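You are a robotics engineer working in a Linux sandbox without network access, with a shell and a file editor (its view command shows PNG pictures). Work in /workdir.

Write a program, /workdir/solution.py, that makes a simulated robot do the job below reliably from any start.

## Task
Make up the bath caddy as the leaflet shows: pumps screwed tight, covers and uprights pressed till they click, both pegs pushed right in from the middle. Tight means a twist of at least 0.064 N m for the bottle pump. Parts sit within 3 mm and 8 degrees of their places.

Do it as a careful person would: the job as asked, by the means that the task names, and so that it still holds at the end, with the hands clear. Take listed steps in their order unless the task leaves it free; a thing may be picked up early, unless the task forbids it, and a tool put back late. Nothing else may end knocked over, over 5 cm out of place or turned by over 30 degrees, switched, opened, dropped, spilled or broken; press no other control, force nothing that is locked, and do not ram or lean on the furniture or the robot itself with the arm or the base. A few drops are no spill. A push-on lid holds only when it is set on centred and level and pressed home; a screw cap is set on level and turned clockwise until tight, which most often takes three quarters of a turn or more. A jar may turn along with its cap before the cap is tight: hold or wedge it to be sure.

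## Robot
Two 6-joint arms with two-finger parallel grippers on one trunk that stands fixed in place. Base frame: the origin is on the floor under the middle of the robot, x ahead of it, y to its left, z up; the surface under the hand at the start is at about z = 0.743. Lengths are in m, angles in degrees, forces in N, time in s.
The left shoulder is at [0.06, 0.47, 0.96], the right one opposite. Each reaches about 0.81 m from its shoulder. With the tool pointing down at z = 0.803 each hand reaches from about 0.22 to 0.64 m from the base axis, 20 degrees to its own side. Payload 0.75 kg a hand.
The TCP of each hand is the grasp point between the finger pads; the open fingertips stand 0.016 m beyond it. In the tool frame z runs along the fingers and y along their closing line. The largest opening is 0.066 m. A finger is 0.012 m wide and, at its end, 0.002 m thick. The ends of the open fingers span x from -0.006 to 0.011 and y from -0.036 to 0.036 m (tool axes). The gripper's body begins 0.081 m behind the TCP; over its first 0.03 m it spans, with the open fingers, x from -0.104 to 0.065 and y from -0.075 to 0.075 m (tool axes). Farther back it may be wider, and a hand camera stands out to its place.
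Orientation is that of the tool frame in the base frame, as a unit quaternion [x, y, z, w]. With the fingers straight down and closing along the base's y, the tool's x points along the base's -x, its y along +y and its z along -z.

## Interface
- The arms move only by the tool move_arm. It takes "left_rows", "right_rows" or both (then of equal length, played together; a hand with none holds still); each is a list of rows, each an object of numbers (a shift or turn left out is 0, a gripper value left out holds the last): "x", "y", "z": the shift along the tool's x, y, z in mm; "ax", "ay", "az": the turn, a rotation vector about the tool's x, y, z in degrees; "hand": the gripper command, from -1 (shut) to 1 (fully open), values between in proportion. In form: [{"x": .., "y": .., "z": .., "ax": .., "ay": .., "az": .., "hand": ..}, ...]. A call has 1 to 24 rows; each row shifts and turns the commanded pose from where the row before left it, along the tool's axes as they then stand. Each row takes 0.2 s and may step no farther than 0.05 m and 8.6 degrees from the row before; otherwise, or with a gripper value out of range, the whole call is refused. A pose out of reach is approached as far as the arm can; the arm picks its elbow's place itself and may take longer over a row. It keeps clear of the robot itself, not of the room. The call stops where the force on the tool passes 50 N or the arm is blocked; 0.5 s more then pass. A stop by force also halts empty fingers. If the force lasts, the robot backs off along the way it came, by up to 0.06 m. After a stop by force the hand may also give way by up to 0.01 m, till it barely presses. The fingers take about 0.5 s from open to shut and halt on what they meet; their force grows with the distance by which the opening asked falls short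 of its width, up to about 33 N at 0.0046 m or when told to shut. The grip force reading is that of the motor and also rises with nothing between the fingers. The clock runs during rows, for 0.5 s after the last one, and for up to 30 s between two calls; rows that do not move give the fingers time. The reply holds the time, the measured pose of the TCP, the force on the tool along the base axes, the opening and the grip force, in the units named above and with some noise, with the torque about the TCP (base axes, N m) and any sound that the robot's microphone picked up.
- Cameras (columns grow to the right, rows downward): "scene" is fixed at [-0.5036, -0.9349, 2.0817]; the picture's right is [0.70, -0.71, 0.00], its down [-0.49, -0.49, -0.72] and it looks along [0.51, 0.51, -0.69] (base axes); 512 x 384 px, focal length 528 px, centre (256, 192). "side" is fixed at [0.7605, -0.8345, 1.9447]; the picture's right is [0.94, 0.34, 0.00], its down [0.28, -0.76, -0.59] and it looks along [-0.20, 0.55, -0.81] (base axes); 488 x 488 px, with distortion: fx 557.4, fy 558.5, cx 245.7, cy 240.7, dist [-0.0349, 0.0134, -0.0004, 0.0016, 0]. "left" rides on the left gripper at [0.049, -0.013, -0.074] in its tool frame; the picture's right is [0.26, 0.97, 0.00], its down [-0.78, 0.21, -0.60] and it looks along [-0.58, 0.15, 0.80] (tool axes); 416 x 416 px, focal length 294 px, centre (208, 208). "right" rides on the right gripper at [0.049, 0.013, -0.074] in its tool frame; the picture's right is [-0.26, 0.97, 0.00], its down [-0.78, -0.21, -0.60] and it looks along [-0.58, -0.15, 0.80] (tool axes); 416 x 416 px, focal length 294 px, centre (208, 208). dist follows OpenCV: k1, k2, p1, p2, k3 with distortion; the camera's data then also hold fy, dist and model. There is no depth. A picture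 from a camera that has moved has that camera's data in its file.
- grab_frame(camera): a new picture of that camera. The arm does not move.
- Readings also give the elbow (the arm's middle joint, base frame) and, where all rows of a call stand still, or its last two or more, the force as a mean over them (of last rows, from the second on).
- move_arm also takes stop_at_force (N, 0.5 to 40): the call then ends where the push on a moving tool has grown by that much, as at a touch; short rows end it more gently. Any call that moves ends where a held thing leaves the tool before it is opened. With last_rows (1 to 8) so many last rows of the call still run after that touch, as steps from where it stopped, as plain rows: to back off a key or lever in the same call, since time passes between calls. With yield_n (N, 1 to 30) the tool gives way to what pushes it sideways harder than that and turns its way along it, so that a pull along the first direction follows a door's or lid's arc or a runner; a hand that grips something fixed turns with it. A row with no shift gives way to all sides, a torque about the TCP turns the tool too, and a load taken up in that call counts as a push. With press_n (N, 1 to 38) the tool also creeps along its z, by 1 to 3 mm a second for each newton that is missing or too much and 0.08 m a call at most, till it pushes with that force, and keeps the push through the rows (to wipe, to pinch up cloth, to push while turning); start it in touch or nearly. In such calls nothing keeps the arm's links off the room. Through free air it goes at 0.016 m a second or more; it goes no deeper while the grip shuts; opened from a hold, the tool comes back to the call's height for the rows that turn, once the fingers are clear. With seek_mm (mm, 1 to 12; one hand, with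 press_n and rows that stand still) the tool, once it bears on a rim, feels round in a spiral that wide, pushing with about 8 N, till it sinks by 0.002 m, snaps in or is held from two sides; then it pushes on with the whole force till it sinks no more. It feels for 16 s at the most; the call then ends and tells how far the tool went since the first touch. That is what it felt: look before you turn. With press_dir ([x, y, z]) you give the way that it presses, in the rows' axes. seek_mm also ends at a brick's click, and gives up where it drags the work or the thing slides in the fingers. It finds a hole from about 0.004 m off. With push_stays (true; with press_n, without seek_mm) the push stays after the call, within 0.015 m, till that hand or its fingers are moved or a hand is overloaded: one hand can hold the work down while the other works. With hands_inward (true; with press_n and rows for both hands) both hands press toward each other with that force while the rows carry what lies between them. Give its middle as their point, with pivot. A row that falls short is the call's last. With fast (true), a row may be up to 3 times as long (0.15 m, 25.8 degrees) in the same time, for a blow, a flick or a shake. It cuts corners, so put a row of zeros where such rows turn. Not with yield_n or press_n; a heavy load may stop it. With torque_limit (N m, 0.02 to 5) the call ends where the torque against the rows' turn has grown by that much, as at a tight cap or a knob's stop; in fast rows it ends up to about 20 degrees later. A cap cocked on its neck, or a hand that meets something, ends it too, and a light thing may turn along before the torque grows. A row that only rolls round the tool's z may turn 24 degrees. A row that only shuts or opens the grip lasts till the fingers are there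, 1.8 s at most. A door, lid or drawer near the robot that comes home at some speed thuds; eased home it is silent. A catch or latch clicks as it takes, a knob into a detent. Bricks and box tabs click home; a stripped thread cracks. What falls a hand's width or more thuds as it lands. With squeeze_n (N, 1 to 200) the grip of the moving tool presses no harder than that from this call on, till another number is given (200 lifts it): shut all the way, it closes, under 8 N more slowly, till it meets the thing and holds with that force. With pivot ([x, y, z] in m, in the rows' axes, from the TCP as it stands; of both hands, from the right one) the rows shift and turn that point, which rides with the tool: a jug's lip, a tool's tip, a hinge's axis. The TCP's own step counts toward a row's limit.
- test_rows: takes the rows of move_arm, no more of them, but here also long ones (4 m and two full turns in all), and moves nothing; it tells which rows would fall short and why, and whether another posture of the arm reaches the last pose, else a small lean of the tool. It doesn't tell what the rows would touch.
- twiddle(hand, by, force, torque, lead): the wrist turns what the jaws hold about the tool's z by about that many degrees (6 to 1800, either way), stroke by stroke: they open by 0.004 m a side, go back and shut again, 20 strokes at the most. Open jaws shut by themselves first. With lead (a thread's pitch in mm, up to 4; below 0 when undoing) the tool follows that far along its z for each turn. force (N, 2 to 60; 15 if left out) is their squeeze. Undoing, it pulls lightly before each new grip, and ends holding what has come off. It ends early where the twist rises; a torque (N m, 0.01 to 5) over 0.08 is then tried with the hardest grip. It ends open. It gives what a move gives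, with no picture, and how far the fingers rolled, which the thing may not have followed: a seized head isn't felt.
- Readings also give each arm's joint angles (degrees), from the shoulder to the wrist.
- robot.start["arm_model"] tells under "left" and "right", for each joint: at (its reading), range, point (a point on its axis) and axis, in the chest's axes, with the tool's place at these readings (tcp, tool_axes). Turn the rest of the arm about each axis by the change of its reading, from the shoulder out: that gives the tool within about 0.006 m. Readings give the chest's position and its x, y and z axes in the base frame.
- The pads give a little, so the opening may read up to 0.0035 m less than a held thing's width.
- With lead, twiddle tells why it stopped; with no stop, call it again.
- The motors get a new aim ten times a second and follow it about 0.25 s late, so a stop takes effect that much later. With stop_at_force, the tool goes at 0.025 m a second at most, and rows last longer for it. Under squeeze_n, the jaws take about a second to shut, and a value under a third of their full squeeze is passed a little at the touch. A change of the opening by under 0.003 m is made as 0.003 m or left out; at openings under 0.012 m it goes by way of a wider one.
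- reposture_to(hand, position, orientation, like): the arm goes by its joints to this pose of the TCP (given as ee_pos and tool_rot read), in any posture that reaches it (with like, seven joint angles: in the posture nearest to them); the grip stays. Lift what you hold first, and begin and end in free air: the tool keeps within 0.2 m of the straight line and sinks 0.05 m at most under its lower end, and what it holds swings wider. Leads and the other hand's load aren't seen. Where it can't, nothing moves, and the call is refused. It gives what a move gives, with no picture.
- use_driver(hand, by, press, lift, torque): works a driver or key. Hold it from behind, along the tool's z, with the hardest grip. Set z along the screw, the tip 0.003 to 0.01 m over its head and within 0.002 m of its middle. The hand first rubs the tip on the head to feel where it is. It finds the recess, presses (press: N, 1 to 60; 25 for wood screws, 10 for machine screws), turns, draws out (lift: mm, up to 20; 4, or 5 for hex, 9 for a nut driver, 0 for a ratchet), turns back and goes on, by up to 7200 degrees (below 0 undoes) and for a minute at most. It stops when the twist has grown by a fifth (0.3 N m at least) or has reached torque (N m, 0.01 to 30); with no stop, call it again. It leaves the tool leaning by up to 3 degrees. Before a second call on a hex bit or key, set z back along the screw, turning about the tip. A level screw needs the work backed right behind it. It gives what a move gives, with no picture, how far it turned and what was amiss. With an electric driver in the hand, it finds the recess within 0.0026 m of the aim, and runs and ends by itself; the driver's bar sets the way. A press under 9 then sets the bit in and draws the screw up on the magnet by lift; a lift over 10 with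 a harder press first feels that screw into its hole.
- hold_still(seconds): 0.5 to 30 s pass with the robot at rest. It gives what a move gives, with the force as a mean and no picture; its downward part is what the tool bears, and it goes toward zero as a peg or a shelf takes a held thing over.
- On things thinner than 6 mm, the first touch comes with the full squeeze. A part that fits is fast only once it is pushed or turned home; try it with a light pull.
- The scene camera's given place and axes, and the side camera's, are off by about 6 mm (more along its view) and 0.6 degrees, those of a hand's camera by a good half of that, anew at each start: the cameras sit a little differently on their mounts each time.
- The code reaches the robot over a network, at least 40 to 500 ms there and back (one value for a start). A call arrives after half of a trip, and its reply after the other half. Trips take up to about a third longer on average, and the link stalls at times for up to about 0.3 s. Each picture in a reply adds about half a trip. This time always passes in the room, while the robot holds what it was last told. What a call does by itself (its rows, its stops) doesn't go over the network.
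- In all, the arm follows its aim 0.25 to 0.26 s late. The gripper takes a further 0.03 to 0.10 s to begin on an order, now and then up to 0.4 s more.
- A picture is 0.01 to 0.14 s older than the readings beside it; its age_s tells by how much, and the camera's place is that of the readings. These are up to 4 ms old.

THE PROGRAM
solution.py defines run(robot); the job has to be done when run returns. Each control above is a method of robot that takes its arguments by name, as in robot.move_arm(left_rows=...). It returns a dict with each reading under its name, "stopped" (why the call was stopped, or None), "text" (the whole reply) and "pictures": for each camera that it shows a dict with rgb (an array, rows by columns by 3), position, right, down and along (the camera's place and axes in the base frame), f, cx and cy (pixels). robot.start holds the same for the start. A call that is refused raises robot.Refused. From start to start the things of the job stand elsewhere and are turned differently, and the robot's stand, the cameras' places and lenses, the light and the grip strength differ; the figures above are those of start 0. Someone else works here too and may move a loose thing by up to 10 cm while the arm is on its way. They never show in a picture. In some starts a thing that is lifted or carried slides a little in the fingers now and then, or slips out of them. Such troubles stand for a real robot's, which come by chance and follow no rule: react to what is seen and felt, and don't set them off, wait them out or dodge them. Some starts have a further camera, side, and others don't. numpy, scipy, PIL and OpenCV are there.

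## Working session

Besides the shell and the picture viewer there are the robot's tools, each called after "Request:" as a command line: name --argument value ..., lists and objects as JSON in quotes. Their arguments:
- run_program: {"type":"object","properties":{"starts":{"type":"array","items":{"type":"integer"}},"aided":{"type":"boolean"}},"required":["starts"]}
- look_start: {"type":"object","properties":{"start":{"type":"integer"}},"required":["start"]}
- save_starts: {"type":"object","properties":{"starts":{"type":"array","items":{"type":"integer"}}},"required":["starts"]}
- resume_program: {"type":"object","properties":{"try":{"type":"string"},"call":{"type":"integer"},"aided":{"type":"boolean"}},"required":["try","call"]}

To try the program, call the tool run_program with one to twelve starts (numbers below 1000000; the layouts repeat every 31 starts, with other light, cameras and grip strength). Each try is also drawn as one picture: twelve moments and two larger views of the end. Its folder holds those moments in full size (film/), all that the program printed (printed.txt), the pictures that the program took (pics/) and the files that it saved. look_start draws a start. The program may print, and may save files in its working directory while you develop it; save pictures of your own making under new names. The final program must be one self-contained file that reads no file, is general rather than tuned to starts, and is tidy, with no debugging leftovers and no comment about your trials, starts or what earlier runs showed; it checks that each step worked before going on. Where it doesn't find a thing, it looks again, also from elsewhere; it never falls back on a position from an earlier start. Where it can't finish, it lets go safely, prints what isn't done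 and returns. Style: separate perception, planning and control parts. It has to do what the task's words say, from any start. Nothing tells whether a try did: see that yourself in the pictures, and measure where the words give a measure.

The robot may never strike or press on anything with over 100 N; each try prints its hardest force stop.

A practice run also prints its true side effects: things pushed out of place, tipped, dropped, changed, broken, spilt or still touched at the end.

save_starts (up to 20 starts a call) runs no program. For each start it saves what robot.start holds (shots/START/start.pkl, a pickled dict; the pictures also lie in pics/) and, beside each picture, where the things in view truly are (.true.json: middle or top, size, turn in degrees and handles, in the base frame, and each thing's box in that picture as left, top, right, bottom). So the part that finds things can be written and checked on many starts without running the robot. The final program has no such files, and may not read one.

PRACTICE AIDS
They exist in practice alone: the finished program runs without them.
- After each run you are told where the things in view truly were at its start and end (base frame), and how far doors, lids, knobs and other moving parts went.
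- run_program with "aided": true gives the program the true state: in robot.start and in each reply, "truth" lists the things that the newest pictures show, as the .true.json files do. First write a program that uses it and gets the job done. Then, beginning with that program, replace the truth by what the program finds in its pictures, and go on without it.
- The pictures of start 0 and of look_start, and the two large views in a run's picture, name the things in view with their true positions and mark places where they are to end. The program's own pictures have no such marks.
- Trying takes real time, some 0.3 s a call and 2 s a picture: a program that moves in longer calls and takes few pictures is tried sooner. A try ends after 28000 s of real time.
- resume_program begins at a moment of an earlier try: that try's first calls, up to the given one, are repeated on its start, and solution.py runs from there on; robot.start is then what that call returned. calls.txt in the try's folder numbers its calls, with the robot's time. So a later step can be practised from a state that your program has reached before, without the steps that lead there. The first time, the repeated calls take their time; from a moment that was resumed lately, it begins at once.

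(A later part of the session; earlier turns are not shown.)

```bash
cd /workdir && cat src/44_detect.py src/48_world.py
```

```text
# ======================================================================================================
# Perception: finding things
# ======================================================================================================

WORK_AREA = np.array([[0.18, -0.72], [0.92, 0.72]])
CELL = 2.5 * MM
LEVELS = np.array([5, 12, 21, 33, 46, 58, 74, 92])


class ColourGrid:
    """For cells on levels over the table, how many views show each colour there."""

    def __init__(self, views, table, known, area=WORK_AREA):
        self.views, self.table, self.corner = views, table, area[0]
        self.screens = [carry(thing.pose, corners) for thing in known for corners in thing.shape.solids]
        self.size = tuple(int(n) for n in (area[1] - area[0]) / CELL)
        self._counts = {}

    def counts(self, height):
        if height not in self._counts:
            counts = np.zeros((len(LABELS), self.size[0] * self.size[1]), np.uint8)
            for view in self.views:
                flat = flatten(view, view.labels, self.corner, self.size, CELL, self.table + height, cv2.INTER_NEAREST)
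                self._blank_hidden(flat, view.eye, self.table + height)
                cells = np.flatnonzero(flat)
                counts[flat.flat[cells], cells] += 1
            self._counts[height] = counts.reshape(len(LABELS), *self.size[::-1])
        return self._counts[height]

    def _blank_hidden(self, flat, eye, z):
        for corners in self.screens:
            if corners[:, 2].max() > z:
                stretch = (eye[2] - z) / np.maximum(eye[2] - np.maximum(corners[:, 2:], z), 0.04)
                shadow = (eye[:2] + (corners[:, :2] - eye[:2]) * stretch - self.corner) / CELL
                cv2.fillConvexPoly(flat, cv2.convexHull(shadow.round().astype(np.int32)), 0)

    def share(self, colours, height):
        counts = self.counts(height)
        matching = counts[[LABELS.index(colour) for colour in colours]].sum(0, dtype=np.float32)
        return matching / (counts.sum(0, dtype=np.float32) + 0.7)

    def filled(self, colours, height):
        """How likely each cell lies inside something of these colours: no view sees the mat through it."""
        return self.share(colours, height) * np.clip(1 - 2.5 * self.share(["mat"], height), 0, 1)


def find_mat(grid):
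    """The mat, as a tall block that has everything on the table inside it."""
    mask = cv2.morphologyEx(np.uint8(grid.share(["mat"], 0.0) > 0.6), cv2.MORPH_OPEN, np.ones((7, 7)))
    patches, _ = ndimage.label(cv2.dilate(mask, np.ones((9, 9))))
    patches *= mask
    sizes = np.bincount(patches.ravel())
    cells = np.argwhere((sizes[patches] > sizes[1:].max() / 4) & (patches > 0))[:, ::-1]
    centre, size, yaw = cv2.minAreaRect(np.float32(cells * CELL + grid.corner))
    return solid("mat", block(*np.array(size) / MM, 2000), shift(*centre, grid.table) @ turn("z", yaw))


def find_leaflet(grid):
    """The leaflet on its stand, if the line shows along which its white foot meets the mat."""
    paper = grid.share(["white", "wood"], 9 * MM) - grid.share(["mat"], 9 * MM)
    paper[:, :int((0.55 - grid.corner[0]) / CELL)] = 0
    cells = (np.stack(np.meshgrid(np.arange(101), np.arange(221), 0), -1)[:, :, 0] - [50, 110, 0]) * CELL
    best, leaflet = 0.4, []
    for yaw, width in itertools.product(range(-18, 19), np.arange(0.38, 0.48, 0.015)):
        back, along, _ = np.moveaxis(carry(turn("z", -yaw), cells), -1, 0)
        pattern = np.where((back > 0) & (np.abs(along) < width / 2), 1, -1) * (np.abs(back) < 0.02) * (np.abs(along) < 0.26)
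        scores = cv2.matchTemplate(paper, np.float32(pattern / np.abs(pattern).sum()), cv2.TM_CCORR)
        _, score, _, corner = cv2.minMaxLoc(scores)
        if score > best:
            best, pose = score, shift(*(np.add(corner, (50, 110)) * CELL + grid.corner), grid.table) @ turn("z", yaw)
            board = np.vstack([block((-3, 200), width / MM + 15, (0, 1)), block((165, 200), width / MM + 15, (329, 330))])
            leaflet = [(board, pose)]
    return [solid("leaflet", *found) for found in leaflet]


def resting_pose(kind, rest, scale):
    """The pose of a thing that rests with its middle over the origin."""
    corners = carry(rest.attitude, kind.shape.corners)
    return shift(*-corners.mean(0)[:2], rest.lift * MM * scale - corners[:, 2].min()) @ rest.attitude


@functools.cache
def stencil(kind, rest, scale):
    """Points inside and just around a resting thing on a few levels, with weights that sum to zero."""
    to_thing = inverse(resting_pose(kind, rest, scale))
    rng = np.random.default_rng(0)
    corners = carry(inverse(to_thing), kind.shape.corners)
    spots = rng.uniform(corners.min(0)[:2] - 0.012, corners.max(0)[:2] + 0.012, (4000, 2))
    heights = [h * MM * scale for h in LEVELS if h > rest.hidden and h * MM * scale < corners[:, 2].max()]
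    gaps = np.array([kind.shape.distance(carry(to_thing, np.c_[spots, np.full(len(spots), h)])) for h in heights])
    beside = np.minimum.accumulate(gaps[::-1])[::-1]
    used = np.unique(np.linspace(0, len(heights) - 1, 3).round().astype(int))
    rows = []
    for sign, zone in ((1, gaps[used] < 0), (-1, (beside[used] > 0.002) & (beside[used] < 0.01))):
        level, spot = rng.permutation(np.argwhere(zone))[:90].T
        rows.append(np.c_[spots[spot], level, np.full(len(spot), sign / len(spot))])
    return [heights[i] for i in used], np.vstack(rows)


def propose(world, grid, kind, rest, floor, taken, count):
    """The likeliest places of a thing that rests in a given way, by its colours in the grid."""
    heights, points = stencil(kind, rest, world.scale)
    filled = np.array([grid.filled(kind.colours, floor + height) for height in heights])
    for layer, height in zip(filled, heights):
        j, i = np.nonzero(layer > 0.1)
        cells = np.c_[np.c_[i, j] * CELL + grid.corner, np.full(len(i), grid.table + floor + height)]
        layer[j, i] *= (distance_to(taken, cells, 0.002) > 0.001) & (world.mat.distance(cells) < 0.0)
    stride = 2 if kind.shape.radius > 0.08 else 1
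    seeds = np.argwhere(cv2.blur(filled.max(0), (5, 5))[::stride, ::stride] > 0.25) * stride
    if not len(seeds):
        return []
    pad = int(np.linalg.norm(points[:, :2], axis=1).max() / CELL) + 2
    filled = np.pad(filled, ((0, 0), (pad, pad), (pad, pad)))
    strides = np.array(filled.strides) // filled.itemsize
    yaws = np.linspace(0, rest.period, max(1, round(rest.period * pad / 200)), endpoint=False)
    scores = np.zeros((len(yaws), len(seeds)), np.float32)
    for row, yaw in zip(scores, yaws):
        spots = (points[:, :2] @ turn("z", yaw)[:2, :2].T / CELL).round()
        offsets = np.c_[points[:, 2], spots[:, ::-1] + pad].astype(int) @ strides
        row[:] = filled.ravel()[(seeds @ strides[1:])[:, None] + offsets] @ points[:, 3].astype(np.float32)
    proposals = []
    while len(proposals) < count and scores.max() > 0.12:
        y, s = np.unravel_index(scores.argmax(), scores.shape)
        place = shift(*seeds[s, ::-1] * CELL + grid.corner, grid.table + floor) @ turn("z", yaws[y])
        proposals.append((scores[y, s], Thing(kind, place @ resting_pose(kind, rest, world.scale), rest)))
        alike = np.abs(wrap(yaws - yaws[y], rest.period or 360)) < 20
        apart = np.linalg.norm(seeds - seeds[s], axis=1) * CELL
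        scores[np.ix_(alike, apart < max(0.012, 0.15 * pad * CELL))] = 0
        scores[:, apart < 0.06] *= 0.88
    return proposals


def racked(world, kind):
    """The things of a kind that the racks' slots could hold, whichever way round the racks are."""
    return [Thing(kind, rack.pose @ shift(x * MM * world.scale) @ resting_pose(kind, rest, world.scale), rest)
            for rack in world.fixtures
            for x in {x * s for name, x in SLOTS.get(rack.kind.name, ()) for s in (-1, 1) if name == kind.name}
            for rest in kind.rests if rest.hidden]


def distance_to(things, points, limit):
    """Each point's distance from the nearest of the things, or the limit if that is less."""
    flat = points.reshape(-1, 3)
    gaps, columns = np.full(len(flat), float(limit)), np.ascontiguousarray(flat.T)
    least, most = columns.min(1, initial=np.inf), columns.max(1, initial=-np.inf)
    for thing in things:
        corners = thing.corners
        low, high = corners.min(0) - limit, corners.max(0) + limit
        if np.all((low < most) & (high > least)):
            near = np.flatnonzero(columns[2] < high[2])
            for axis in (1, 0):
                values = columns[axis, near]
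                near = near[(values > low[axis]) & (values < high[axis])]
            for chunk in np.split(near, np.arange(5000, len(near), 5000)) if len(near) else ():
                gaps[chunk] = np.minimum(gaps[chunk], thing.distance(flat[chunk]))
    return gaps.reshape(points.shape[:-1])


def colour_support(thing, views, others):
    """The shares of a thing's pictured body that show its own colours, and that show the mat."""
    core = carry(thing.pose, thing.shape.core)
    labels = np.concatenate([sample(view.labels, view.project(core), cv2.INTER_NEAREST)
                             * unhidden(core, view.eye, others) for view in views])
    shares = np.bincount(labels, minlength=len(LABELS)) / max(np.count_nonzero(labels), 1)
    return sum(shares[LABELS.index(colour)] for colour in thing.kind.colours), shares[LABELS.index("mat")]


def confirm(thing, views, others):
    """Fit a thing to the views, and score from 0 to 1 how well they bear it out."""
    views = best_views(thing, views, 7)
    thing.score = 0.0
    if not views:
        return 0.0
    spread = leeway() if thing.rest.firm else leeway(10, 1, 4)
    before, edges = 0.25, fit_things([thing], views, others, spread, (7, 4, 2))
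    while edges > before + 0.03:
        before, edges = edges, fit_things([thing], views, others, spread, (4, 3, 2))
    own, mat = colour_support(thing, views, others)
    thing.score = edges * min(1.0, 0.3 + own / 0.6) * max(0.0, 1 - mat)
    return thing.score


def streakiness(cover, views, others):
    """How uneven the shades are across a cover's bottom end: its open end shows the streaks inside."""
    radius, outward = cover.shape.corners[:, 0].max(), -cover.pose[:3, 2]
    disc = carry(cover.pose, np.vstack([circle(0.52 * radius * ring, 0, 6 * ring) for ring in (1, 2, 3)]))
    spreads, weights = [0.108], [1.0]
    for view in views:
        sight = view.eye - cover.pose[:3, 3]
        if unit(sight) @ outward > 0.25 and view.room_at(disc).min() > 1 and unhidden(disc, view.eye, others).all():
            spreads.append(log_colour(sample(view.image, view.project(disc)))[:, 2].std())
            weights.append((sight @ outward / (sight @ sight)) ** 2)
    return np.average(spreads, weights=weights)


def end_for_end(thing):
    """The pose of a thing turned over within its own outline."""
    return thing.pose @ about(thing.shape.middle, turn("x", 180))


def better_way_round(thing, views, others):
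    """The thing, or the same turned end for end if the views bear that out better."""
    if thing.kind.name == "cover" and thing.rest.period:
        turned = Thing(thing.kind, end_for_end(thing), thing.rest, thing.score)
        return max(thing, turned, key=lambda cover: streakiness(cover, views, others))
    turned = Thing(thing.kind, about(thing.middle, turn("z", 180)) @ thing.pose, thing.rest)
    return turned if thing.rest.period == 360 and confirm(turned, views, others) > thing.score else thing


def overlaps(thing, others):
    return np.mean(distance_to(others, carry(thing.pose, thing.shape.core), 0.0) < -MM) > 0.3


def detect(world, grid, kind, count, others, floors=(0.0,)):
    """Up to count things of a kind in the grid's views, the surest first, apart from the others."""
    proposals = [proposal for floor in floors for rest in kind.rests
                 for proposal in propose(world, grid, kind, rest, floor, others, 20 + 5 * count)]
    proposals = racked(world, kind) + [thing for _, thing in sorted(proposals, key=lambda pair: -pair[0])]
    rivals = [other for other in others if "rack" not in other.kind.name and other is not world.base]
    tried, found = [], []
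    while proposals and len(tried) < 25 + 15 * count and sum(thing.score > 0.6 for thing in found) < count:
        for thing in proposals[:4 + 5 * count]:
            confirm(thing, grid.views, others)
            tried.append(thing)
        del proposals[:4 + 5 * count]
        found = []
        for thing in sorted(tried, key=lambda thing: -thing.score):
            if thing.score > 0.3 and len(found) < count and not overlaps(thing, rivals + found):
                found.append(thing)
    world.runner_up = max([t.score for t in tried if not overlaps(t, found)], default=0) #DEV
    return [better_way_round(thing, grid.views, others) for thing in found]
# ======================================================================================================
# Perception: what is known of the scene
# ======================================================================================================

class World:
    """The table, the things on it, the kit's size and the arms' errors."""

    def __init__(self, start):
        self.calibration = {
            hand: Calibration(hand, inverse(read_tool(hand, start)) @ read_camera(start["pictures"][hand]))
            for hand in HANDS}
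        self.table, self.scale = 0.743, 1.0
        self.base = self.mat = None
        self.things, self.mat_colours = [], {}
        self.doubts = []                # spots round which the scene may have changed
        self.failures = Counter()       # by kind, hand and grasp
        self.rng = np.random.default_rng(0)

    @property
    def fixtures(self):
        return [thing for thing in self.things if not thing.kind.pinches]

    @property
    def caddy(self):
        return [self.base] + [thing for thing in self.things if thing.place]

    @property
    def loose(self):
        return self.others(*self.fixtures, *self.caddy)

    def named(self, name):
        return [thing for thing in self.things if thing.kind.name == name]

    def others(self, *things):
        return [thing for thing in self.things if thing not in things]

    def lacking(self, kind):
        return COUNT.get(kind.name, 1) - len(self.named(kind.name))

    def occupant(self, place):
        return next((thing for thing in self.things if thing.place is place), None)

    def hosts(self, place):
        """The parts of the caddy, other than the base, that a place lies on."""
        return [thing for thing in self.caddy[1:] if thing.kind.name.endswith(place.host)
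                and (place.part == "handle" or np.allclose(thing.place.position[:2], place.position[:2], atol=10))]

    def seat(self, place):
        """The pose of a part that is home in its place, given how its hosts truly stand."""
        pose, hosts = self.base.pose @ place.seat(self.scale), self.hosts(place)
        if not hosts:
            return pose
        near_top = 0.92 * hosts[0].shape.corners[:, 2].max() * UP
        drawn = np.array([carry(self.base.pose @ host.place.seat(self.scale), near_top) for host in hosts])
        true = np.array([carry(host.pose, near_top) for host in hosts])
        spin = turn("z", heading(true[-1] - true[0]) - heading(drawn[-1] - drawn[0]))
        return shift(*(true - drawn).mean(0)[:2]) @ pose @ spin

    def landing(self, place):
        return self.seat(place) @ shift(-place.short * MM * self.scale, 0, place.proud * MM * self.scale)

    def rescale(self, rise, factor):
        self.table += rise
        self.scale *= factor
        for kind in KINDS.values():
            kind.shape.resize(factor)
        for thing in self.things:
            thing.pose = shift(z=rise) @ thing.pose

    def ground(self, pitch):
        """Points all over the table, as far as it is known."""
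        points = np.array([(x, y, self.table) for x in np.arange(0.24, 0.86, pitch) for y in np.arange(-0.66, 0.67, pitch)])
        return points[self.mat.distance(points) < 0] if self.mat else points

    def lose(self, thing):
        self.doubts.append(thing.middle)
        if thing is not self.base:
            self.things.remove(thing)

    def take_stock(self, views):
        """Calibrate the arms on the views of the whole table, and find everything in them."""
        refine_calibration(self, views)
        for hand in HANDS:
            self.mat_colours[hand] = mat_colour([view for view in views if view.hand == hand], self.table)
        for view in views:
            view.label(self.mat_colours[view.hand])
        grid = ColourGrid(views, self.table, self.things)
        self.mat = find_mat(grid)
        self.things += find_leaflet(grid)
        self.find_lacking(views)
        refine_calibration(self, views)
        for thing in self.others(*self.named("leaflet")):
            if confirm(thing, views, self.others(thing)) < 0.48:
                self.doubts.append(thing.middle)

    def find_lacking(self, views, area=WORK_AREA, floors=(0.0,)):
        """Look in the views for whatever belongs to the kit and has no known place."""
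        grid = ColourGrid(views, self.table, self.things, area)
        for kind in filter(self.lacking, KINDS.values()):
            self.things += detect(self, grid, kind, self.lacking(kind), self.things, floors)
            if kind.name in ("handle", "upright"):
                grid = ColourGrid(views, self.table, self.things, area)

    def update(self, views, covered):
        """Bring up to date the part of the table whose points the views cover."""
        def within(thing, margin):
            return np.linalg.norm((covered - thing.middle)[:, :2], axis=1).min() < margin

        if within(self.base, 0.08) and self.refit_caddy(best_views(self.base, views, 5)) < 0.45:
            self.find_caddy(views)
        for thing in self.loose:
            if within(thing, 0.03) and confirm(thing, views, self.others(thing)) < 0.45:
                self.things.remove(thing)
        area = np.array([covered.min(0) - 0.15, covered.max(0) + 0.15])[:, :2]
        self.find_lacking(views, area, (0.0, self.base.shape.corners[:, 2].max()))

    def refit_caddy(self, views):
        """Fit the base and all that sits in it, as one body, to the views; returns their support."""
        caddy, pose = self.caddy, self.base.pose
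        level = shift(*pose[:2, 3], self.table) @ turn("z", heading(pose[:, 0]))
        move_together(caddy, level @ inverse(pose))
        support = track(caddy, views, self.others(*caddy), leeway(3, 1, 0.2, 1.5), leeway(8, spin=3), 0.5)
        if support < 0.35:
            move_together(caddy, level @ inverse(self.base.pose))
        return support

    def find_caddy(self, views):
        """Look for the base anew, and bring along what sits in it."""
        others = self.others(*self.caddy)
        for base in detect(self, ColourGrid(views, self.table, others), self.base.kind, 1, others):
            pose = max(alike(base.kind, base.pose), key=lambda pose: pose[:, 0] @ self.base.pose[:, 0])
            move_together(self.caddy, pose @ inverse(self.base.pose))

    def note_changes(self, view):
        """Put in doubt the places of loose things where a view shows the bare mat."""
        for thing in self.loose:
            if np.mean(view.room_at(carry(thing.pose, thing.shape.core)) > 1) > 0.7:
                others = self.others(thing)
                if (colour_support(thing, [view], others)[1] > 0.6
                        and edge_support(find_edges([view], [thing], others, 3)) < 0.2):
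                    self.doubts.append(thing.middle)
```

```bash
cd /workdir && cat src/50_paths.py src/54_grasps.py
```

```text
# ======================================================================================================
# Planning: clearance, routes and viewpoints
# ======================================================================================================

FULL_OPENING = 0.066
FINGER = skin(finger_solids(0.0)[1::2], 8)
GRIPPER_BODY = skin([block((-30, 27), 160, (-103, -67)), block((33, 73), 70, (-103, -61)),
                     block((-109, -30), 52, (-135, -80)), block(70, 80, (-225, -103))], 22)
TRUNK = solid("trunk", block((-200, 130), 500, (0, 2000)))
FAR_SIDE = solid("far side of the table", block((700, 1200), 1600, (0, 1060)))
AMPLE = 0.02


def gripper_points(opening):
    """Points all over the gripper, for one opening or many."""
    sides = np.repeat([0.5, -0.5, 0], [len(FINGER), len(FINGER), len(GRIPPER_BODY)])
    return np.vstack([FINGER, FINGER * [1, -1, 1], GRIPPER_BODY]) + np.multiply.outer(opening, np.outer(sides, [0, 1, 0]))


def clearance(world, hand, postures, points, obstacles):
    """For each posture, how far the forearm and points that ride with the tool stay from the obstacles.

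    The table's height is known so well that a millimetre over it counts for five.
    """
    frames = link_frames(hand, postures)
    points = carry(frames[-1], points)
    gaps = np.minimum(distance_to(obstacles, points, AMPLE), 5 * (points[..., 2] - world.table)).min(-1)
    forearm = np.linspace(frames[2][..., :3, 3], frames[3][..., :3, 3], 8, axis=-2)
    return np.minimum(gaps, np.minimum(distance_to(obstacles, forearm, 0.07), forearm[..., 2] - world.table).min(-1) - 0.05)


def raised(hand, q, points, height, fold):
    """The posture with the elbow folded further and the shoulder lifted till the points clear the height."""
    q = q + np.array([0, -0.5, 1, 0, 0, 0]) * np.clip(150 - q[2], 0, fold)
    while q[1] > -60 and carry(forward(hand, q), points)[:, 2].min() < height:
        q = q - [0, 2, 0, 0, 0, 0]
    return q


def rounded(hand, corners):
    """Evenly spaced postures through the corners, with the bends smoothed."""
    postures, marks = measure_path(hand, np.array(corners), 15, 5)
    postures = respace(postures, marks, np.linspace(0, marks[-1], int(marks[-1]) + 3))
    for _ in range(3):
        postures[1:-1] = (postures[:-2] + postures[1:-1] + postures[2:]) / 3
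    return postures


def shortfall(world, hand, path, points, obstacles):
    """By how much a path comes nearer to the obstacles than it need, given how near its ends are."""
    gaps = clearance(world, hand, path, points, obstacles)
    ramp = np.arange(len(path)) * 0.003 - 0.003
    return np.max(np.minimum(np.minimum(gaps[0] + ramp, gaps[-1] + ramp[::-1]), 0.9 * AMPLE) - gaps)


def plan_route(world, hand, start, goal, points, obstacles):
    """Postures from start to goal, as low as they can pass clear of the obstacles."""
    routes = []
    for height, fold in ((0, 0), (0.10, 0), (0.15, 0), (0.22, 0), (0.15, 25), (0.22, 25), (0.28, 0), (0.15, 50),
                         (0.22, 50), (0.28, 30), (0.34, 50), (0.28, 75)):
        ends = [raised(hand, q, points, world.table + height, fold) for q in (start, goal)]
        path = rounded(hand, [start, *ends, goal])
        routes.append((shortfall(world, hand, path, points, obstacles), path))
        if routes[-1][0] <= 0:
            break
    lack, path = min(routes, key=lambda route: route[0])
    if lack > AMPLE:
        raise Trouble(f"the {hand} arm has no clear way")
    return path


def lookouts(world, hand, targets, distances, points, obstacles):
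    """A few hundred clear postures whose cameras aim at the targets from the given range of distances."""
    rng, count = world.rng, 6000
    cameras = (shift(*targets[rng.integers(len(targets), size=count)].T) @ turn("z", rng.uniform(0, 360, count))
               @ turn("y", rng.uniform(25, 90, count)) @ shift(-rng.uniform(*distances, count)) @ turn("y", 90)
               @ turn("z", rng.uniform(0, 360, count)) @ turn("x", -14))
    postures = posture(hand, cameras @ inverse(world.calibration[hand].mount))
    plain = (np.abs(postures[:, 0] + 25 * SIDE[hand]) < 55) & (postures[:, 1] > -35) & (np.abs(postures[:, 3]) < 100)
    postures = postures[plain & (joint_margin(postures) > 6)][:900]
    return postures[clearance(world, hand, postures, points[::2], obstacles + [FAR_SIDE]) > 0.9 * AMPLE][:400]


def sight_lines(world, hand, postures, targets):
    """For each posture and target, the line to the camera, and whether it shows between the open fingers."""
    cameras = forward(hand, postures) @ world.calibration[hand].mount
    local = carry(inverse(cameras), targets)
    across, down = np.abs(local[..., 0]) / np.abs(local[..., 2]), local[..., 1] / np.abs(local[..., 2])
    seen = (local[..., 2] > 0) & (across < 0.66) & (np.abs(down) < 0.66) & ((down < -0.3) | (across < 0.25))
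    return cameras[:, None, :3, 3] - targets, seen


def plan_views(world, hand, postures, targets, count, start, variety=0.0):
    """Some of the postures, in a short tour, that show all the targets from several sides.

    With variety, postures unlike those already chosen are preferred; without it, those near the start.
    """
    lines, seen = sight_lines(world, hand, postures, targets)
    for row, line in zip(seen, lines):
        row[row] = unhidden(targets[row], targets[0] + line[0], world.fixtures)
    gains = seen / np.linalg.norm(lines, axis=-1)
    appeal = np.ones(len(postures)) if variety else 1 / (400 + np.linalg.norm(postures - start, axis=1))
    chosen = []
    for _ in range(min(count, len(postures))):
        best = np.argmax(gains.sum(1) * appeal)
        chosen.append(postures[best])
        gains *= np.where(seen[best], np.clip(angle_between(lines, lines[best]) / 60, 0.15, 0.6), 1)
        appeal *= np.clip(np.linalg.norm((postures - postures[best]) / [60, 60, 60, 60, 60, 120], axis=1), 0, 1) ** variety
    return short_tour(start, chosen)


def short_tour(start, postures):
    def length(tour):
        return np.linalg.norm(np.diff([start, *tour], axis=0) * [2, 2, 1.5, 1, 1, 1], axis=1).sum()

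    tour = sorted(postures, key=lambda q: q[5])
    for i, j in list(itertools.combinations(range(len(tour) + 1), 2)) * 4:
        tour = min(tour, tour[:i] + tour[i:j][::-1] + tour[j:], key=length)
    return tour
# ======================================================================================================
# Planning: grasps, and moves by way of the table
# ======================================================================================================

PAD = np.array([3.5, 0, 8]) * MM        # the spot between the pads where a thing is held
FINGERTIP = 16.6 * MM
CLOSING = {"x": turn("z", 90), "y": np.eye(4), "z": turn("x", 90)}
SPARES = (24, 15, 9, 5)                 # millimetres by which the fingers may open wider than a thing
TABLE_RISE = 0.05


@dataclass(eq=False)
class Hold:
    """A way for a hand to meet a thing at some pose."""
    hand: str
    grasp: int              # holds with the same hand and grasp have the thing the same way in the fingers
    tool: np.ndarray
    posture: np.ndarray
    above: np.ndarray       # the posture from which the tool comes straight down
    width: float
    cost: float
    opening: float = None   # how wide the fingers can open there, once that has been worked out

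    @property
    def rise(self):
        return forward(self.hand, self.above)[2, 3] - self.tool[2, 3]


def leaning(frame, leans):
    """Tool poses that close along the frame's y, come down its z or lean from it, and face either way."""
    return np.array([frame @ turn("y", lean) @ TOOL_DOWN @ turn("z", flip) for lean in leans for flip in (0, 180)])


@functools.cache
def grasps(kind, scale):
    """The tool's poses on a thing, with the width held and a cost for each."""
    rows = []
    for pinch, shallow in itertools.product(kind.pinches, (0, 1)):
        frame = shift(*np.array(pinch.point) * MM * scale) @ turn("z", pinch.spin) @ CLOSING[pinch.axis]
        leans = range(0, 61 if pinch.sunk else 360 if kind.period == 360 else 181, 15)
        width = pinch.width * MM * scale
        rows += [(tool, width, pinch.cost + 0.6 * shallow)
                 for tool in leaning(frame, leans) @ shift(*-PAD - shallow * 4 * MM * UP)
                 if pinch.sunk or kind.shape.distance(carry(tool, gripper_points(width + 2 * MM))).min() > 0]
    return tuple(np.array(column) for column in zip(*rows))


def reachable(tools, names, widths, costs, rise, least_margin=1.0):
    """The holds at those of the tool poses that an arm can come down on from rise higher."""
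    costs = costs + 0.5 * (angle_between(tools[:, :3, 2], -UP) / 45) ** 2 + 4 * np.abs(tools[:, 2, 1])
    found = []
    for hand in HANDS:
        low, _, high = postures = posture(hand, shift(z=[[0], [rise / 2], [rise]]) @ tools)
        margin, sweep = joint_margin(postures).min(0), np.abs(high - low).max(1)
        total = costs + np.clip(1 - margin / 10, 0, 1) + sweep / 100 + np.abs(low[:, 3]) / 400
        found += [Hold(hand, names[i], tools[i], low[i], high[i], widths[i], total[i])
                  for i in np.flatnonzero((margin > least_margin) & (sweep < 57 - 2 * least_margin))]
    return found


def grasps_at(world, kind, pose):
    """The tool poses, from above, on a thing at a pose, with the number, width and cost of each one's grasp."""
    tools, widths, costs = grasps(kind, world.scale)
    poses = alike(kind, pose)
    slopes = np.einsum("pk,gkj->pgj", poses[:, 2, :3], tools[:, :3, :3])
    p, g = np.nonzero((np.abs(slopes[..., 1]) < 0.6) & (slopes[..., 2] < 0.05))
    return poses[p] @ tools[g], g, widths[g], costs[g]


def holds(world, kind, pose, rise):
    """All the ways in which the hands reach a thing at a pose, whatever may be in the way."""
    return reachable(*grasps_at(world, kind, pose), rise)


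def skewed_holds(world, thing, rise):
    """Holds that meet a thing askew, so that it has to turn into line as the fingers shut."""
    tools, names, widths, costs = grasps_at(world, thing.kind, thing.pose)
    found = []
    for lean, spin in itertools.product(range(-30, 31, 10), range(-45, 46, 15)):
        skew = about(PAD, turn("z", spin) @ turn("x", lean))
        slant = angle_between(skew[:3, 1], [0, 1, 0])
        needed = (widths + 16 * MM * np.sin(np.radians(slant))) / np.cos(np.radians(slant))
        fit = needed < FULL_OPENING - 5 * MM
        found += reachable(tools[fit] @ skew, names[fit], needed[fit], costs[fit] + 1 + slant / 5, rise)
    found = sorted(found, key=lambda hold: hold.cost)[:3000]
    return [hold for hold in found if thing.distance(carry(hold.tool, gripper_points(hold.width + 4 * MM))).min() > 0]


def vet(world, found, obstacles, spares=SPARES):
    """Choose how wide the fingers open at each hold, and add to its cost what the lack of room is worth."""
    for hand in {hold.hand for hold in found}:
        group = [hold for hold in found if hold.hand == hand]
        postures, widths = np.array([hold.posture for hold in group]), np.array([hold.width for hold in group])
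        rooms, openings = np.full(len(group), -np.inf), widths.copy()
        index = np.arange(len(group))
        for spare in spares:
            index = index[rooms[index] < spare / 2 + 1]
            if len(index):
                trial = np.minimum(widths[index] + spare * MM, FULL_OPENING)
                gaps = clearance(world, hand, postures[index], gripper_points(trial), obstacles + [TRUNK]) / MM
                openings[index] = np.where(gaps > rooms[index] + 0.1, trial, openings[index])
                rooms[index] = np.maximum(rooms[index], np.minimum(gaps, spare / 2 + 1))
                index = index[gaps > -25]
        for hold, room, opening in zip(group, rooms, openings):
            hold.opening = opening
            hold.cost += (max(8 - room, 0) / 4) ** 2 if room > 0.3 else np.inf


def best_of_each_grasp(world, found, obstacles):
    """For each hand and grasp the cheapest of the holds that has room."""
    waiting, best = sorted(found, key=lambda hold: hold.cost), {}
    while waiting:
        vet(world, waiting[:150], obstacles)
        for hold in waiting[:150]:
            best[hold.hand, hold.grasp] = min(best.get((hold.hand, hold.grasp), hold), hold, key=lambda hold: hold.cost)
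        bound = min(hold.cost for hold in best.values()) + 9
        waiting = [hold for hold in waiting[150:] if hold.cost <= min(bound, best.get((hold.hand, hold.grasp), hold).cost)]
    return [hold for hold in best.values() if hold.cost < np.inf]


def best_pair(takes, leaves):
    """The cheapest way to take a thing and leave it with the same grasp: its cost and the two holds."""
    cheapest = {(hold.hand, hold.grasp): hold for hold in sorted(takes, key=lambda hold: -hold.cost)}
    pairs = ((cheapest.get((leave.hand, leave.grasp)), leave) for leave in leaves)
    return min(((take.cost + leave.cost, take, leave) for take, leave in pairs if take),
               key=lambda pair: pair[0], default=(np.inf, None, None))


@dataclass
class Move:
    """The first leg of the cheapest way to bring a thing somewhere."""
    thing: Thing
    take: Hold
    destination: np.ndarray
    cost: float
    final: bool


def best_chain(world, thing, chains, bound=np.inf):
    """The best of some chains of stations, each with a cost of its own; holds are vetted only when they lead."""
    queue = sorted((cost, i) for i, (cost, _) in enumerate(chains))
    while queue and queue[0][0] < bound:
        estimate, i = heapq.heappop(queue)
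        own_cost, stations = chains[i]
        legs = [best_pair(*pair) for pair in zip(stations, stations[1:])]
        cost = own_cost + sum(leg[0] for leg in legs)
        if cost <= estimate + 0.3:
            unvetted = {hold: None for leg in legs for hold in leg[1:] if hold.opening is None}
            if not unvetted:
                _, take, leave = legs[0]
                destination = leave.tool @ inverse(grasps(thing.kind, world.scale)[0][leave.grasp])
                return Move(thing, take, destination, cost, len(legs) == 1)
            vet(world, list(unvetted), world.others(thing))
        heapq.heappush(queue, (cost, i))
    return None


def free_poses(world, thing, rests, count, reserved=()):
    """Random poses on the mat, within easy reach, that leave a thing well clear of all else."""
    rng, tries = world.rng, 25 * count
    attitudes = np.array([resting_pose(thing.kind, rest, world.scale) for rest in rests])
    spots = np.c_[rng.uniform(0.26, 0.7, tries), rng.uniform(-0.6, 0.6, tries), np.full(tries, world.table)]
    poses = shift(*spots.T) @ turn("z", rng.uniform(0, 360, tries)) @ attitudes[rng.integers(len(rests), size=tries)]
    poses = poses[reach_to(spots) < 0.69]
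    points = carry(poses, thing.shape.skin[::len(thing.shape.skin) // 50])
    obstacles = [*world.others(thing), *reserved, FAR_SIDE]
    gaps = np.minimum(distance_to(obstacles, points, 0.04), -world.mat.distance(points)).min(1)
    return poses[gaps > 0.028][:count]


def table_rests(kind):
    """The ways in which a thing may safely be left on the table."""
    return [rest for rest in kind.rests if not rest.hidden][:1 if kind.name in ("pump", "upright") else 3]


def pick_rise(thing):
    """How far a thing is lifted straight up, to come out of any rack."""
    return 0.08 if thing.kind.name in ("pump", "upright") and thing.pose[2, 2] > 0.7 else TABLE_RISE


def least_cost(found):
    return min((hold.cost for hold in found), default=np.inf)


def takes_of(world, thing, skewed=False):
    """The holds by which a thing can be picked up; those that have failed on it cost more."""
    rise = pick_rise(thing)
    found = skewed_holds(world, thing, rise) if skewed else holds(world, thing.kind, thing.pose, rise)
    for hold in found:
        hold.cost += 0.7 * world.failures[thing.kind, hold.hand, hold.grasp]
    return best_of_each_grasp(world, found, world.others(thing))


def plan_move(world, thing, takes, goal, rise):
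    """A move of a thing to the goal, or to a spot on the table from which a new grasp gets it there."""
    leaves = best_of_each_grasp(world, holds(world, thing.kind, goal, rise), world.others(thing))
    direct = best_chain(world, thing, [(0, (takes, leaves))])
    bound = direct.cost if direct else np.inf
    if 3.5 + least_cost(takes) + least_cost(leaves) >= bound:
        return direct
    stops = [(np.linalg.norm(pose[:3, 3] - thing.middle), holds(world, thing.kind, pose, TABLE_RISE))
             for pose in free_poses(world, thing, table_rests(thing.kind), 150)]
    once = [(3 + way, (takes, stop, leaves)) for way, stop in stops]
    twice = [(6 + way, (takes, stop, then, leaves)) for (way, stop), (_, then) in itertools.permutations(stops[:35], 2)]
    return best_chain(world, thing, once, bound) or direct or best_chain(world, thing, twice)


def plan_clearing(world, thing, reserved):
    """A move of a thing to a free spot nearby, away from the reserved things."""
    takes = takes_of(world, thing) or takes_of(world, thing, skewed=True)
    rests = [thing.rest] if thing.rest in table_rests(thing.kind) else table_rests(thing.kind)
    chains = [(4 * np.linalg.norm(pose[:3, 3] - thing.middle), (takes, holds(world, thing.kind, pose, TABLE_RISE)))
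              for pose in free_poses(world, thing, rests, 150, reserved)]
    return best_chain(world, thing, chains)


def in_the_way(world, thing, pose, rise):
    """The loose things that keep the fingers from the best hold on a thing at a pose, and the room that it needs."""
    loose = [other for other in world.loose if other is not thing]
    found = best_of_each_grasp(world, holds(world, thing.kind, pose, rise), world.others(thing, *loose))
    if not found:
        return [], []
    hold = min(found, key=lambda hold: hold.cost)
    points = carry(hold.tool, gripper_points(hold.opening))
    room = solid("room", np.vstack([points, points * [1, 1, 0]]) / MM)
    return [other for other in loose if other.distance(points).min() < MM], [room]


def best_hold(world, candidates, obstacles, spares):
    """The cheapest of some holds once they are vetted."""
    waiting, vetted = sorted(candidates, key=lambda hold: hold.cost), []
    while waiting and waiting[0].cost < least_cost(vetted):
        vet(world, waiting[:50], obstacles, spares)
        vetted, waiting = vetted + waiting[:50], waiting[50:]
    if least_cost(vetted) == np.inf:
        raise Trouble("the hand does not get there")
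    return min(vetted, key=lambda hold: hold.cost)


def plain_holds(tools, width, rise, costs=0.0, hands=HANDS):
    found = reachable(tools, np.zeros(len(tools)), np.full(len(tools), width), costs, rise, -2.0)
    return [hold for hold in found if hold.hand in hands]


def plan_leave(world, arm, poses, rise):
    """A hold at which an arm leaves its load, just as it sits in the fingers, at the nearest of some poses."""
    thing = arm.load
    tools = np.reshape([alike(thing.kind, pose) for pose in poses], (-1, 4, 4)) @ inverse(arm.load_pose)
    ways = np.linalg.norm(tools[:, :3, 3] - thing.middle, axis=1)
    return best_hold(world, plain_holds(tools, arm.opening + MM, rise, 4 * ways, [arm.hand]), world.others(thing), SPARES)


def plan_press(world, thing):
    """A hold at which the fingertips stand on the middle of a thing's top."""
    top = thing.pose @ shift(z=thing.shape.corners[:, 2].max())
    tools = np.vstack([leaning(frame, range(-50, 51, 10)) for frame in alike(thing.kind, top)])
    lower_edge = PAD[0] - 5 * MM * np.clip(tools[:, 2, 0] / 0.15, -1, 1)
    width = 15 * MM if thing.kind.name == "cover" else 11 * MM
    return best_hold(world, plain_holds(tools @ shift(-lower_edge, 0, -FINGERTIP), width, 0.035), world.others(thing), (1,))


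def plan_squeeze(world, peg):
    """A hold at which the fingers close on a peg's head and the far side of its tenon, over the peg's point."""
    seat, size = world.seat(peg.place), MM * world.scale
    gap = max(0.0, -(inverse(seat) @ peg.pose)[0, 3])
    middle = (-10.2 * size - min(gap, 3 * MM)) / 2
    tools = leaning(seat @ shift(middle, 0, 10 * size) @ CLOSING["x"], range(-60, 61, 10)) @ shift(-PAD[0], 0, -FINGERTIP)
    tools = shift(z=5 * MM * np.abs(tools[:, 2, 0])) @ tools
    width = 2 * (middle + gap + 21.8 * size)
    return best_hold(world, plain_holds(tools, width, 0.035), world.others(*world.caddy), (16,))


def plan_stroke(world, pump):
    """A hold on a pump's collar from straight above, and how far the wrist can then turn clockwise."""
    hand = nearer_hand(pump.middle)
    tool = shift(*carry(pump.pose, [0, 0, 61 * MM * world.scale]) + FINGERTIP * UP) @ TOOL_DOWN
    tools = tool @ turn("z", np.arange(-160, 161, 10) - np.nan_to_num(posture(hand, tool)[5]))
    width, spare = 26 * MM * world.scale, 16
    clear = clearance(world, hand, posture(hand, tools), gripper_points(width + spare * MM),
                      world.others(*world.caddy)) > 0.004
    stretches, _ = ndimage.label(clear)
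    longest = np.flatnonzero(stretches == np.bincount(stretches, clear).argmax())
    hold = best_hold(world, plain_holds(tools[longest[:1]], width, 0.047, hands=[hand]), [], (spare,))
    return hold, 10.0 * (len(longest) - 1)


def stations_for_base(world):
    """Places for the base from which a hand can screw on every pump, best first, with the loose things in the way."""
    base = world.base
    x, y, spin = (grid.ravel() for grid in np.meshgrid(np.arange(0.3, 0.53, 0.008), np.arange(-0.2, 0.201, 0.008),
                                                       np.arange(-120, 121, 5)))
    poses = np.vstack([[base.pose], shift(x, y, world.table) @ turn("z", heading(base.pose[:, 0]) + spin)])
    necks = carry(poses, np.array([(*pocket, 0) for pocket in BOTTLE_POCKETS.values()]) * MM * world.scale)
    reach = reach_to(necks).max(1)
    overhang = world.mat.distance(carry(poses, base.shape.corners[::2])).max(1)
    costs = (np.r_[0, 2 + np.abs(spin) / 120] + 3 * np.linalg.norm(poses[:, :3, 3] - base.pose[:3, 3], axis=1)
             + 2 * poses[:, 0, 0] ** 2 + 6 * np.abs(poses[:, 1, 3]) + 12 * np.abs(poses[:, 0, 3] - 0.4)
             + 80 * np.clip(reach - 0.555, 0, 1) + 40 * np.clip(overhang + 0.01, 0, 1))
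    fit = (reach < 0.575) & (overhang < 0.012)
    poses, costs, others = poses[fit], costs[fit], world.others(base)
    half, to_base = base.shape.corners.max(0)[:2], inverse(poses)
    gaps = np.array([(np.abs(carry(to_base, carry(thing.pose, thing.shape.skin[::3]))[..., :2]) - half).max(-1).min(-1)
                     for thing in others])
    fixed = np.array([[thing in world.fixtures] for thing in others])
    costs += np.where(gaps < 0.01, np.where(fixed, np.inf, 2.5), np.clip(1 - gaps / 0.025, 0, 1)).sum(0)
    return [(poses[i], [thing for thing, gap in zip(others, gaps[:, i]) if gap < 0.01])
            for i in np.argsort(costs)[:1500] if costs[i] < np.inf]
```

```bash
cd /workdir && cat src/60_arm.py src/70_hands.py
```

```text
# ======================================================================================================
# Control: one arm
# ======================================================================================================

FRICTION = np.array([0.3, 0.6, 0.45, 0.22, 0.15, 0.3])      # degrees by which a moving joint trails its aim
STIFFNESS = np.radians([43, 265, 227, 78, 37, 10.4])        # N m for each degree that it is held back
REST = {"x": 0.0}


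def grip_row(opening):
    return {"hand": float(np.clip(2 * opening / FULL_OPENING - 1, -1, 1))}


def rows_along(hand, aims, pace):
    """Rows that lead through the postures at up to pace mm a row, easing in and out."""
    aims, marks = measure_path(hand, aims, pace, min(7.8, pace / 2))
    for count in itertools.count(1):
        speeds = np.minimum(np.arange(count, 0, -1) ** 1.5 / 7, np.minimum(np.arange(count) + 0.5, 1))
        if speeds.sum() >= marks[-1]:
            break
    aims = respace(aims, marks, np.r_[0, np.cumsum(speeds)] * marks[-1] / speeds.sum())
    return [dict(zip(("x", "y", "z", "ax", "ay", "az"), step.tolist())) for step in np.hstack(steps_between(hand, aims))]


class Arm:
    """Moves one tool to where it truly should be, allowing for the joints' give and friction."""

    def __init__(self, robot, hand, calibration):
        self.robot, self.hand, self.calibration = robot, hand, calibration
        self.bias = np.zeros(6)
        self.load = self.load_pose = None       # the thing in the fingers, and its pose in the tool's frame
        self.clicks = 0
        self.note(robot.start)
        self.anchor()

    @property
    def tool(self):
        return self.calibration.tool(self.motors)

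    @property
    def posture(self):
        return self.motors + joint_step(self.hand, self.motors, forward(self.hand, self.motors), self.tool)

    @property
    def shut(self):
        return self.opening < MM

    def note(self, reply):
        self.reply = reply
        self.motors, self.opening = read_joints(self.hand, reply), reply[f"{self.hand}_opening"]
        heard = reply["text"].partition("heard:")[2]
        self.clicks += "click" in heard or "snap" in heard
        if self.load:
            self.load.pose = self.tool @ self.load_pose

    def outline(self):
        """Points all over the gripper and its load, in the tool's frame."""
        points = gripper_points(self.opening)
        return np.vstack([points, carry(self.load_pose, self.load.shape.skin)]) if self.load else points

    def aim_for(self, motors, way=0.0):
        """The command that brings the motors to these angles when they come the given way."""
        return motors - droop(self.hand, motors) + self.bias + FRICTION * np.clip(way / 0.05, -1, 1)

    def anchor(self):
        """Command the present pose outright, so that the command is known again."""
        self.aim = self.aim_for(self.motors)
        pose = forward(self.hand, self.aim)
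        try:
            self.note(self.robot.reposture_to(hand=self.hand, position=pose[:3, 3].tolist(),
                                              orientation=Rotation.from_matrix(pose[:3, :3]).as_quat().tolist(),
                                              like=list(self.reply[f"{self.hand}_joint angles"])))
        except self.robot.Refused as refusal:
            print(f"The {self.hand} arm keeps its command: {refusal}")

    def play(self, rows, **options):
        """Play rows; returns why they were stopped, or None if they all ran."""
        for first in range(0, len(rows), 24):
            self.note(self.robot.move_arm(**{f"{self.hand}_rows": rows[first:first + 24]}, **options))
            if self.reply["stopped"] or "out of reach" in self.reply["text"]:
                reason = self.reply["stopped"] or "out of reach"
                self.anchor()
                return reason
        return None

    def send(self, rows, **options):
        reason = self.play(rows, **options)
        if self.load and self.shut:
            raise Trouble(f"the {self.load.kind.name} has slipped out of the fingers")
        if reason:
            raise Trouble(f"the {self.hand} arm was stopped ({reason})")

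    def command(self, aims, pace, rest=1, opening=None):
        rows = rows_along(self.hand, np.vstack([self.aim, *aims]), pace)
        if opening:
            rows[len(rows) // 2].update(grip_row(opening))
        self.aim = aims[-1]
        self.send(rows + [REST] * rest)

    def follow(self, postures, pace=40.0, free=True, opening=None):
        """Pass through the postures; in free air, learn from where the joints come to rest."""
        path = [self.motors] + [self.calibration.motors_for(q) for q in postures]
        aims = [self.aim_for(motors, motors - before) for before, motors in zip(path, path[1:])]
        self.command(aims, pace, opening=opening)
        if free:
            self.learn(path[-1], np.abs(path[-1] - path[-2]) > 0.05)

    def learn(self, motors, driven):
        self.bias = np.clip(self.bias + 0.25 * driven * np.clip(motors - self.motors, -0.4, 0.4), -1.2, 1.2)

    def line(self, start, goal):
        """Postures on the straight way between two poses."""
        gap = pose_gap(start, goal)
        count = 1 + int(max(np.linalg.norm(gap[:3]) / 0.008, np.linalg.norm(gap[3:]) / 0.05))
        postures = posture(self.hand, blend(start, goal, np.r_[0.15, 1:count + 1] / count))
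        if joint_margin(postures[-1]) < -5 or np.abs(postures[-1] - self.motors).max() > 150:
            raise Trouble(f"the {self.hand} arm does not reach")
        return postures[joint_margin(postures) > -99]

    def glide(self, *goals, pace=15.0, free=True):
        """Go straight from pose to pose."""
        self.follow(np.vstack([self.line(*leg) for leg in zip((self.tool, *goals), goals)]), pace, free)

    def settle(self, goal, points, tolerance, tries=3):
        """Nudge the joints until points that ride with the tool are, seen from above, where the goal has them."""
        motors = self.calibration.motors_for(self.line(goal, goal)[-1])
        for _ in range(tries):
            miss = (carry(self.tool, points) - carry(goal, points)) * [1, 1, 0.4]
            if np.linalg.norm(miss, axis=-1).max() < tolerance:
                break
            way = motors - self.motors
            driven = np.abs(way) > [0.03, 0.06, 0.05, 0.06, 0.06, 0.1]
            self.command([self.aim_for(motors, way * driven * 9)], 5.0)
            self.learn(motors, driven)

    def bear_down(self, pose, force):
        """Push straight down with a force on what the fingertips touch at that pose, by aiming beyond it."""
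        motors = self.calibration.motors_for(self.line(pose, pose)[-1])
        push = -force * UP
        torque = np.degrees(jacobian(self.hand, motors)).T @ np.r_[push, np.cross(pose[:3, 2] * FINGERTIP, push)]
        self.command([self.aim_for(motors, torque) + torque / STIFFNESS], 5.0, rest=2)

    def relax(self):
        self.command([self.aim_for(self.motors)], 10.0, rest=0)

    def roll(self, angle, pace, lead=0.0, **options):
        """Roll the tool clockwise about its z, advancing lead mm a turn; returns why that was stopped, or None."""
        count = int(np.ceil(abs(angle) / pace))
        rolled = self.aim + [0, 0, 0, 0, 0, angle]
        pose = forward(self.hand, rolled)
        self.aim = rolled + joint_step(self.hand, rolled, pose, pose @ shift(z=lead * MM * angle / 360))
        return self.play([{"az": float(angle / count), "z": float(lead * angle / count / 360)} for _ in range(count)], **options)

    def jaws(self, opening, squeeze=200):
        """Open the fingers that wide, or with 0 shut them on a thing with the given squeeze."""
        self.send([grip_row(opening)] + [REST] * (1 if opening else 3), squeeze_n=squeeze)

    def look(self):
        picture = self.robot.grab_frame(camera=self.hand)["pictures"][self.hand]
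        return View(picture, self.hand, self.motors, self.opening).locate(self.calibration)
# ======================================================================================================
# Control: both arms among the things
# ======================================================================================================

PARKED = {hand: posture(hand, shift(0.29, 0.49 * SIDE[hand], 1.07) @ TOOL_DOWN) for hand in HANDS}
UNEXPLORED = solid("unexplored", block((230, 1000), 1600, (0, 935)))
LEAFLET_ZONE = solid("leaflet zone", np.vstack([block((590, 1200), 800, (0, 740)), block((830, 1200), 800, (0, 1340))]))
GRIPPER_HULL = solid("gripper", block((-130, 95), 200, (-250, 40)))


class Workplace:
    """The two arms and the world: moving about and looking."""

    def __init__(self, robot, world):
        self.world = world
        self.arms = {hand: Arm(robot, hand, world.calibration[hand]) for hand in HANDS}

    def obstacles(self, arm):
        world = self.world
        unknown = [UNEXPLORED] * bool(world.mat is None or world.doubts) + [LEAFLET_ZONE] * (not world.named("leaflet"))
        other = Thing(GRIPPER_HULL.kind, self.arms[OTHER[arm.hand]].tool)
        return world.others(arm.load) + unknown + [TRUNK, other]

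    def travel(self, arm, goal, opening=None):
        points = gripper_points(max(opening, arm.opening)) if opening else arm.outline()
        route = plan_route(self.world, arm.hand, arm.posture, goal, points, self.obstacles(arm))
        arm.follow(route[1:], opening=opening)

    def back_out(self, arm):
        """Lift the tool straight up until it is clear of everything."""
        tools = shift(z=np.arange(0, 0.13, 0.01)) @ arm.tool
        postures = posture(arm.hand, tools)
        count = max(1, int(np.cumprod(joint_margin(postures) > -5).sum()))
        gaps = distance_to(self.world.others(arm.load), carry(tools[:count], arm.outline()), 0.012).min(1)
        if gaps.argmax():
            arm.glide(tools[gaps.argmax()], free=False)

    def park(self, arm):
        if np.abs(arm.posture - PARKED[arm.hand]).max() > 5:
            self.travel(arm, PARKED[arm.hand])

    def take_turn(self, hand):
        """The arm of that hand, with the other one out of its way."""
        self.park(self.arms[OTHER[hand]])
        return self.arms[hand]

    def look(self, arm):
        view = arm.look()
        return view.label(self.world.mat_colours[arm.hand]) if self.world.mat_colours else view

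    def look_round(self, arm, targets, count, distances, variety=0.0):
        """Views of the targets from several places."""
        postures = lookouts(self.world, arm.hand, targets, distances, gripper_points(FULL_OPENING), self.obstacles(arm))
        views = []
        for q in plan_views(self.world, arm.hand, postures, targets, count, arm.posture, variety):
            self.travel(arm, q, FULL_OPENING)
            views.append(self.look(arm))
        if not views:
            raise Trouble("there is no place to look from")
        return views

    def look_over_half(self, hand, count):
        ground = self.world.ground(0.04) + 0.03 * UP
        return self.look_round(self.take_turn(hand), ground[ground[:, 1] * SIDE[hand] > 0], count, (0.24, 0.42), 0.1)

    def survey(self):
        """Look over the table, calibrate both arms on the base, and find the kit."""
        world = self.world
        views, close_ups, sightings = [], [], []
        for hand in HANDS:
            views += self.look_over_half(hand, 13)
            sightings += [sight_base(view, world.table) for view in views[len(sightings):]]
            support, base = max(sightings, key=lambda sighting: sighting[0])
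            targets = carry(base.pose if support > 0.5 else shift(0.48, 0, world.table), rim(0, 0, 0.2, 0.12, 0.028))
            close_ups += self.look_round(self.arms[hand], targets, 11, (0.26, 0.4), 1.0)
        self.views = views, close_ups #DEV
        if not calibrate_on_base(world, close_ups):
            raise Trouble("the base is not to be seen")
        world.take_stock(views + close_ups)

    def clear_doubts(self):
        """Look closely wherever the scene may have changed."""
        world = self.world
        while world.doubts:
            spot, ground = world.doubts[0], world.ground(0.03) + 0.03 * UP
            near = ground[np.argsort(np.linalg.norm(ground - spot, axis=1))[:55]]
            world.update(self.look_round(self.take_turn(nearer_hand(spot)), near, 7, (0.22, 0.36)), near)
            world.doubts = [other for other in world.doubts if np.linalg.norm(other - spot) > 0.05]

    def search(self):
        """Look over the whole table again."""
        views = [view for hand in HANDS for view in self.look_over_half(hand, 14)]
        self.world.update(views, self.world.ground(0.03))
```

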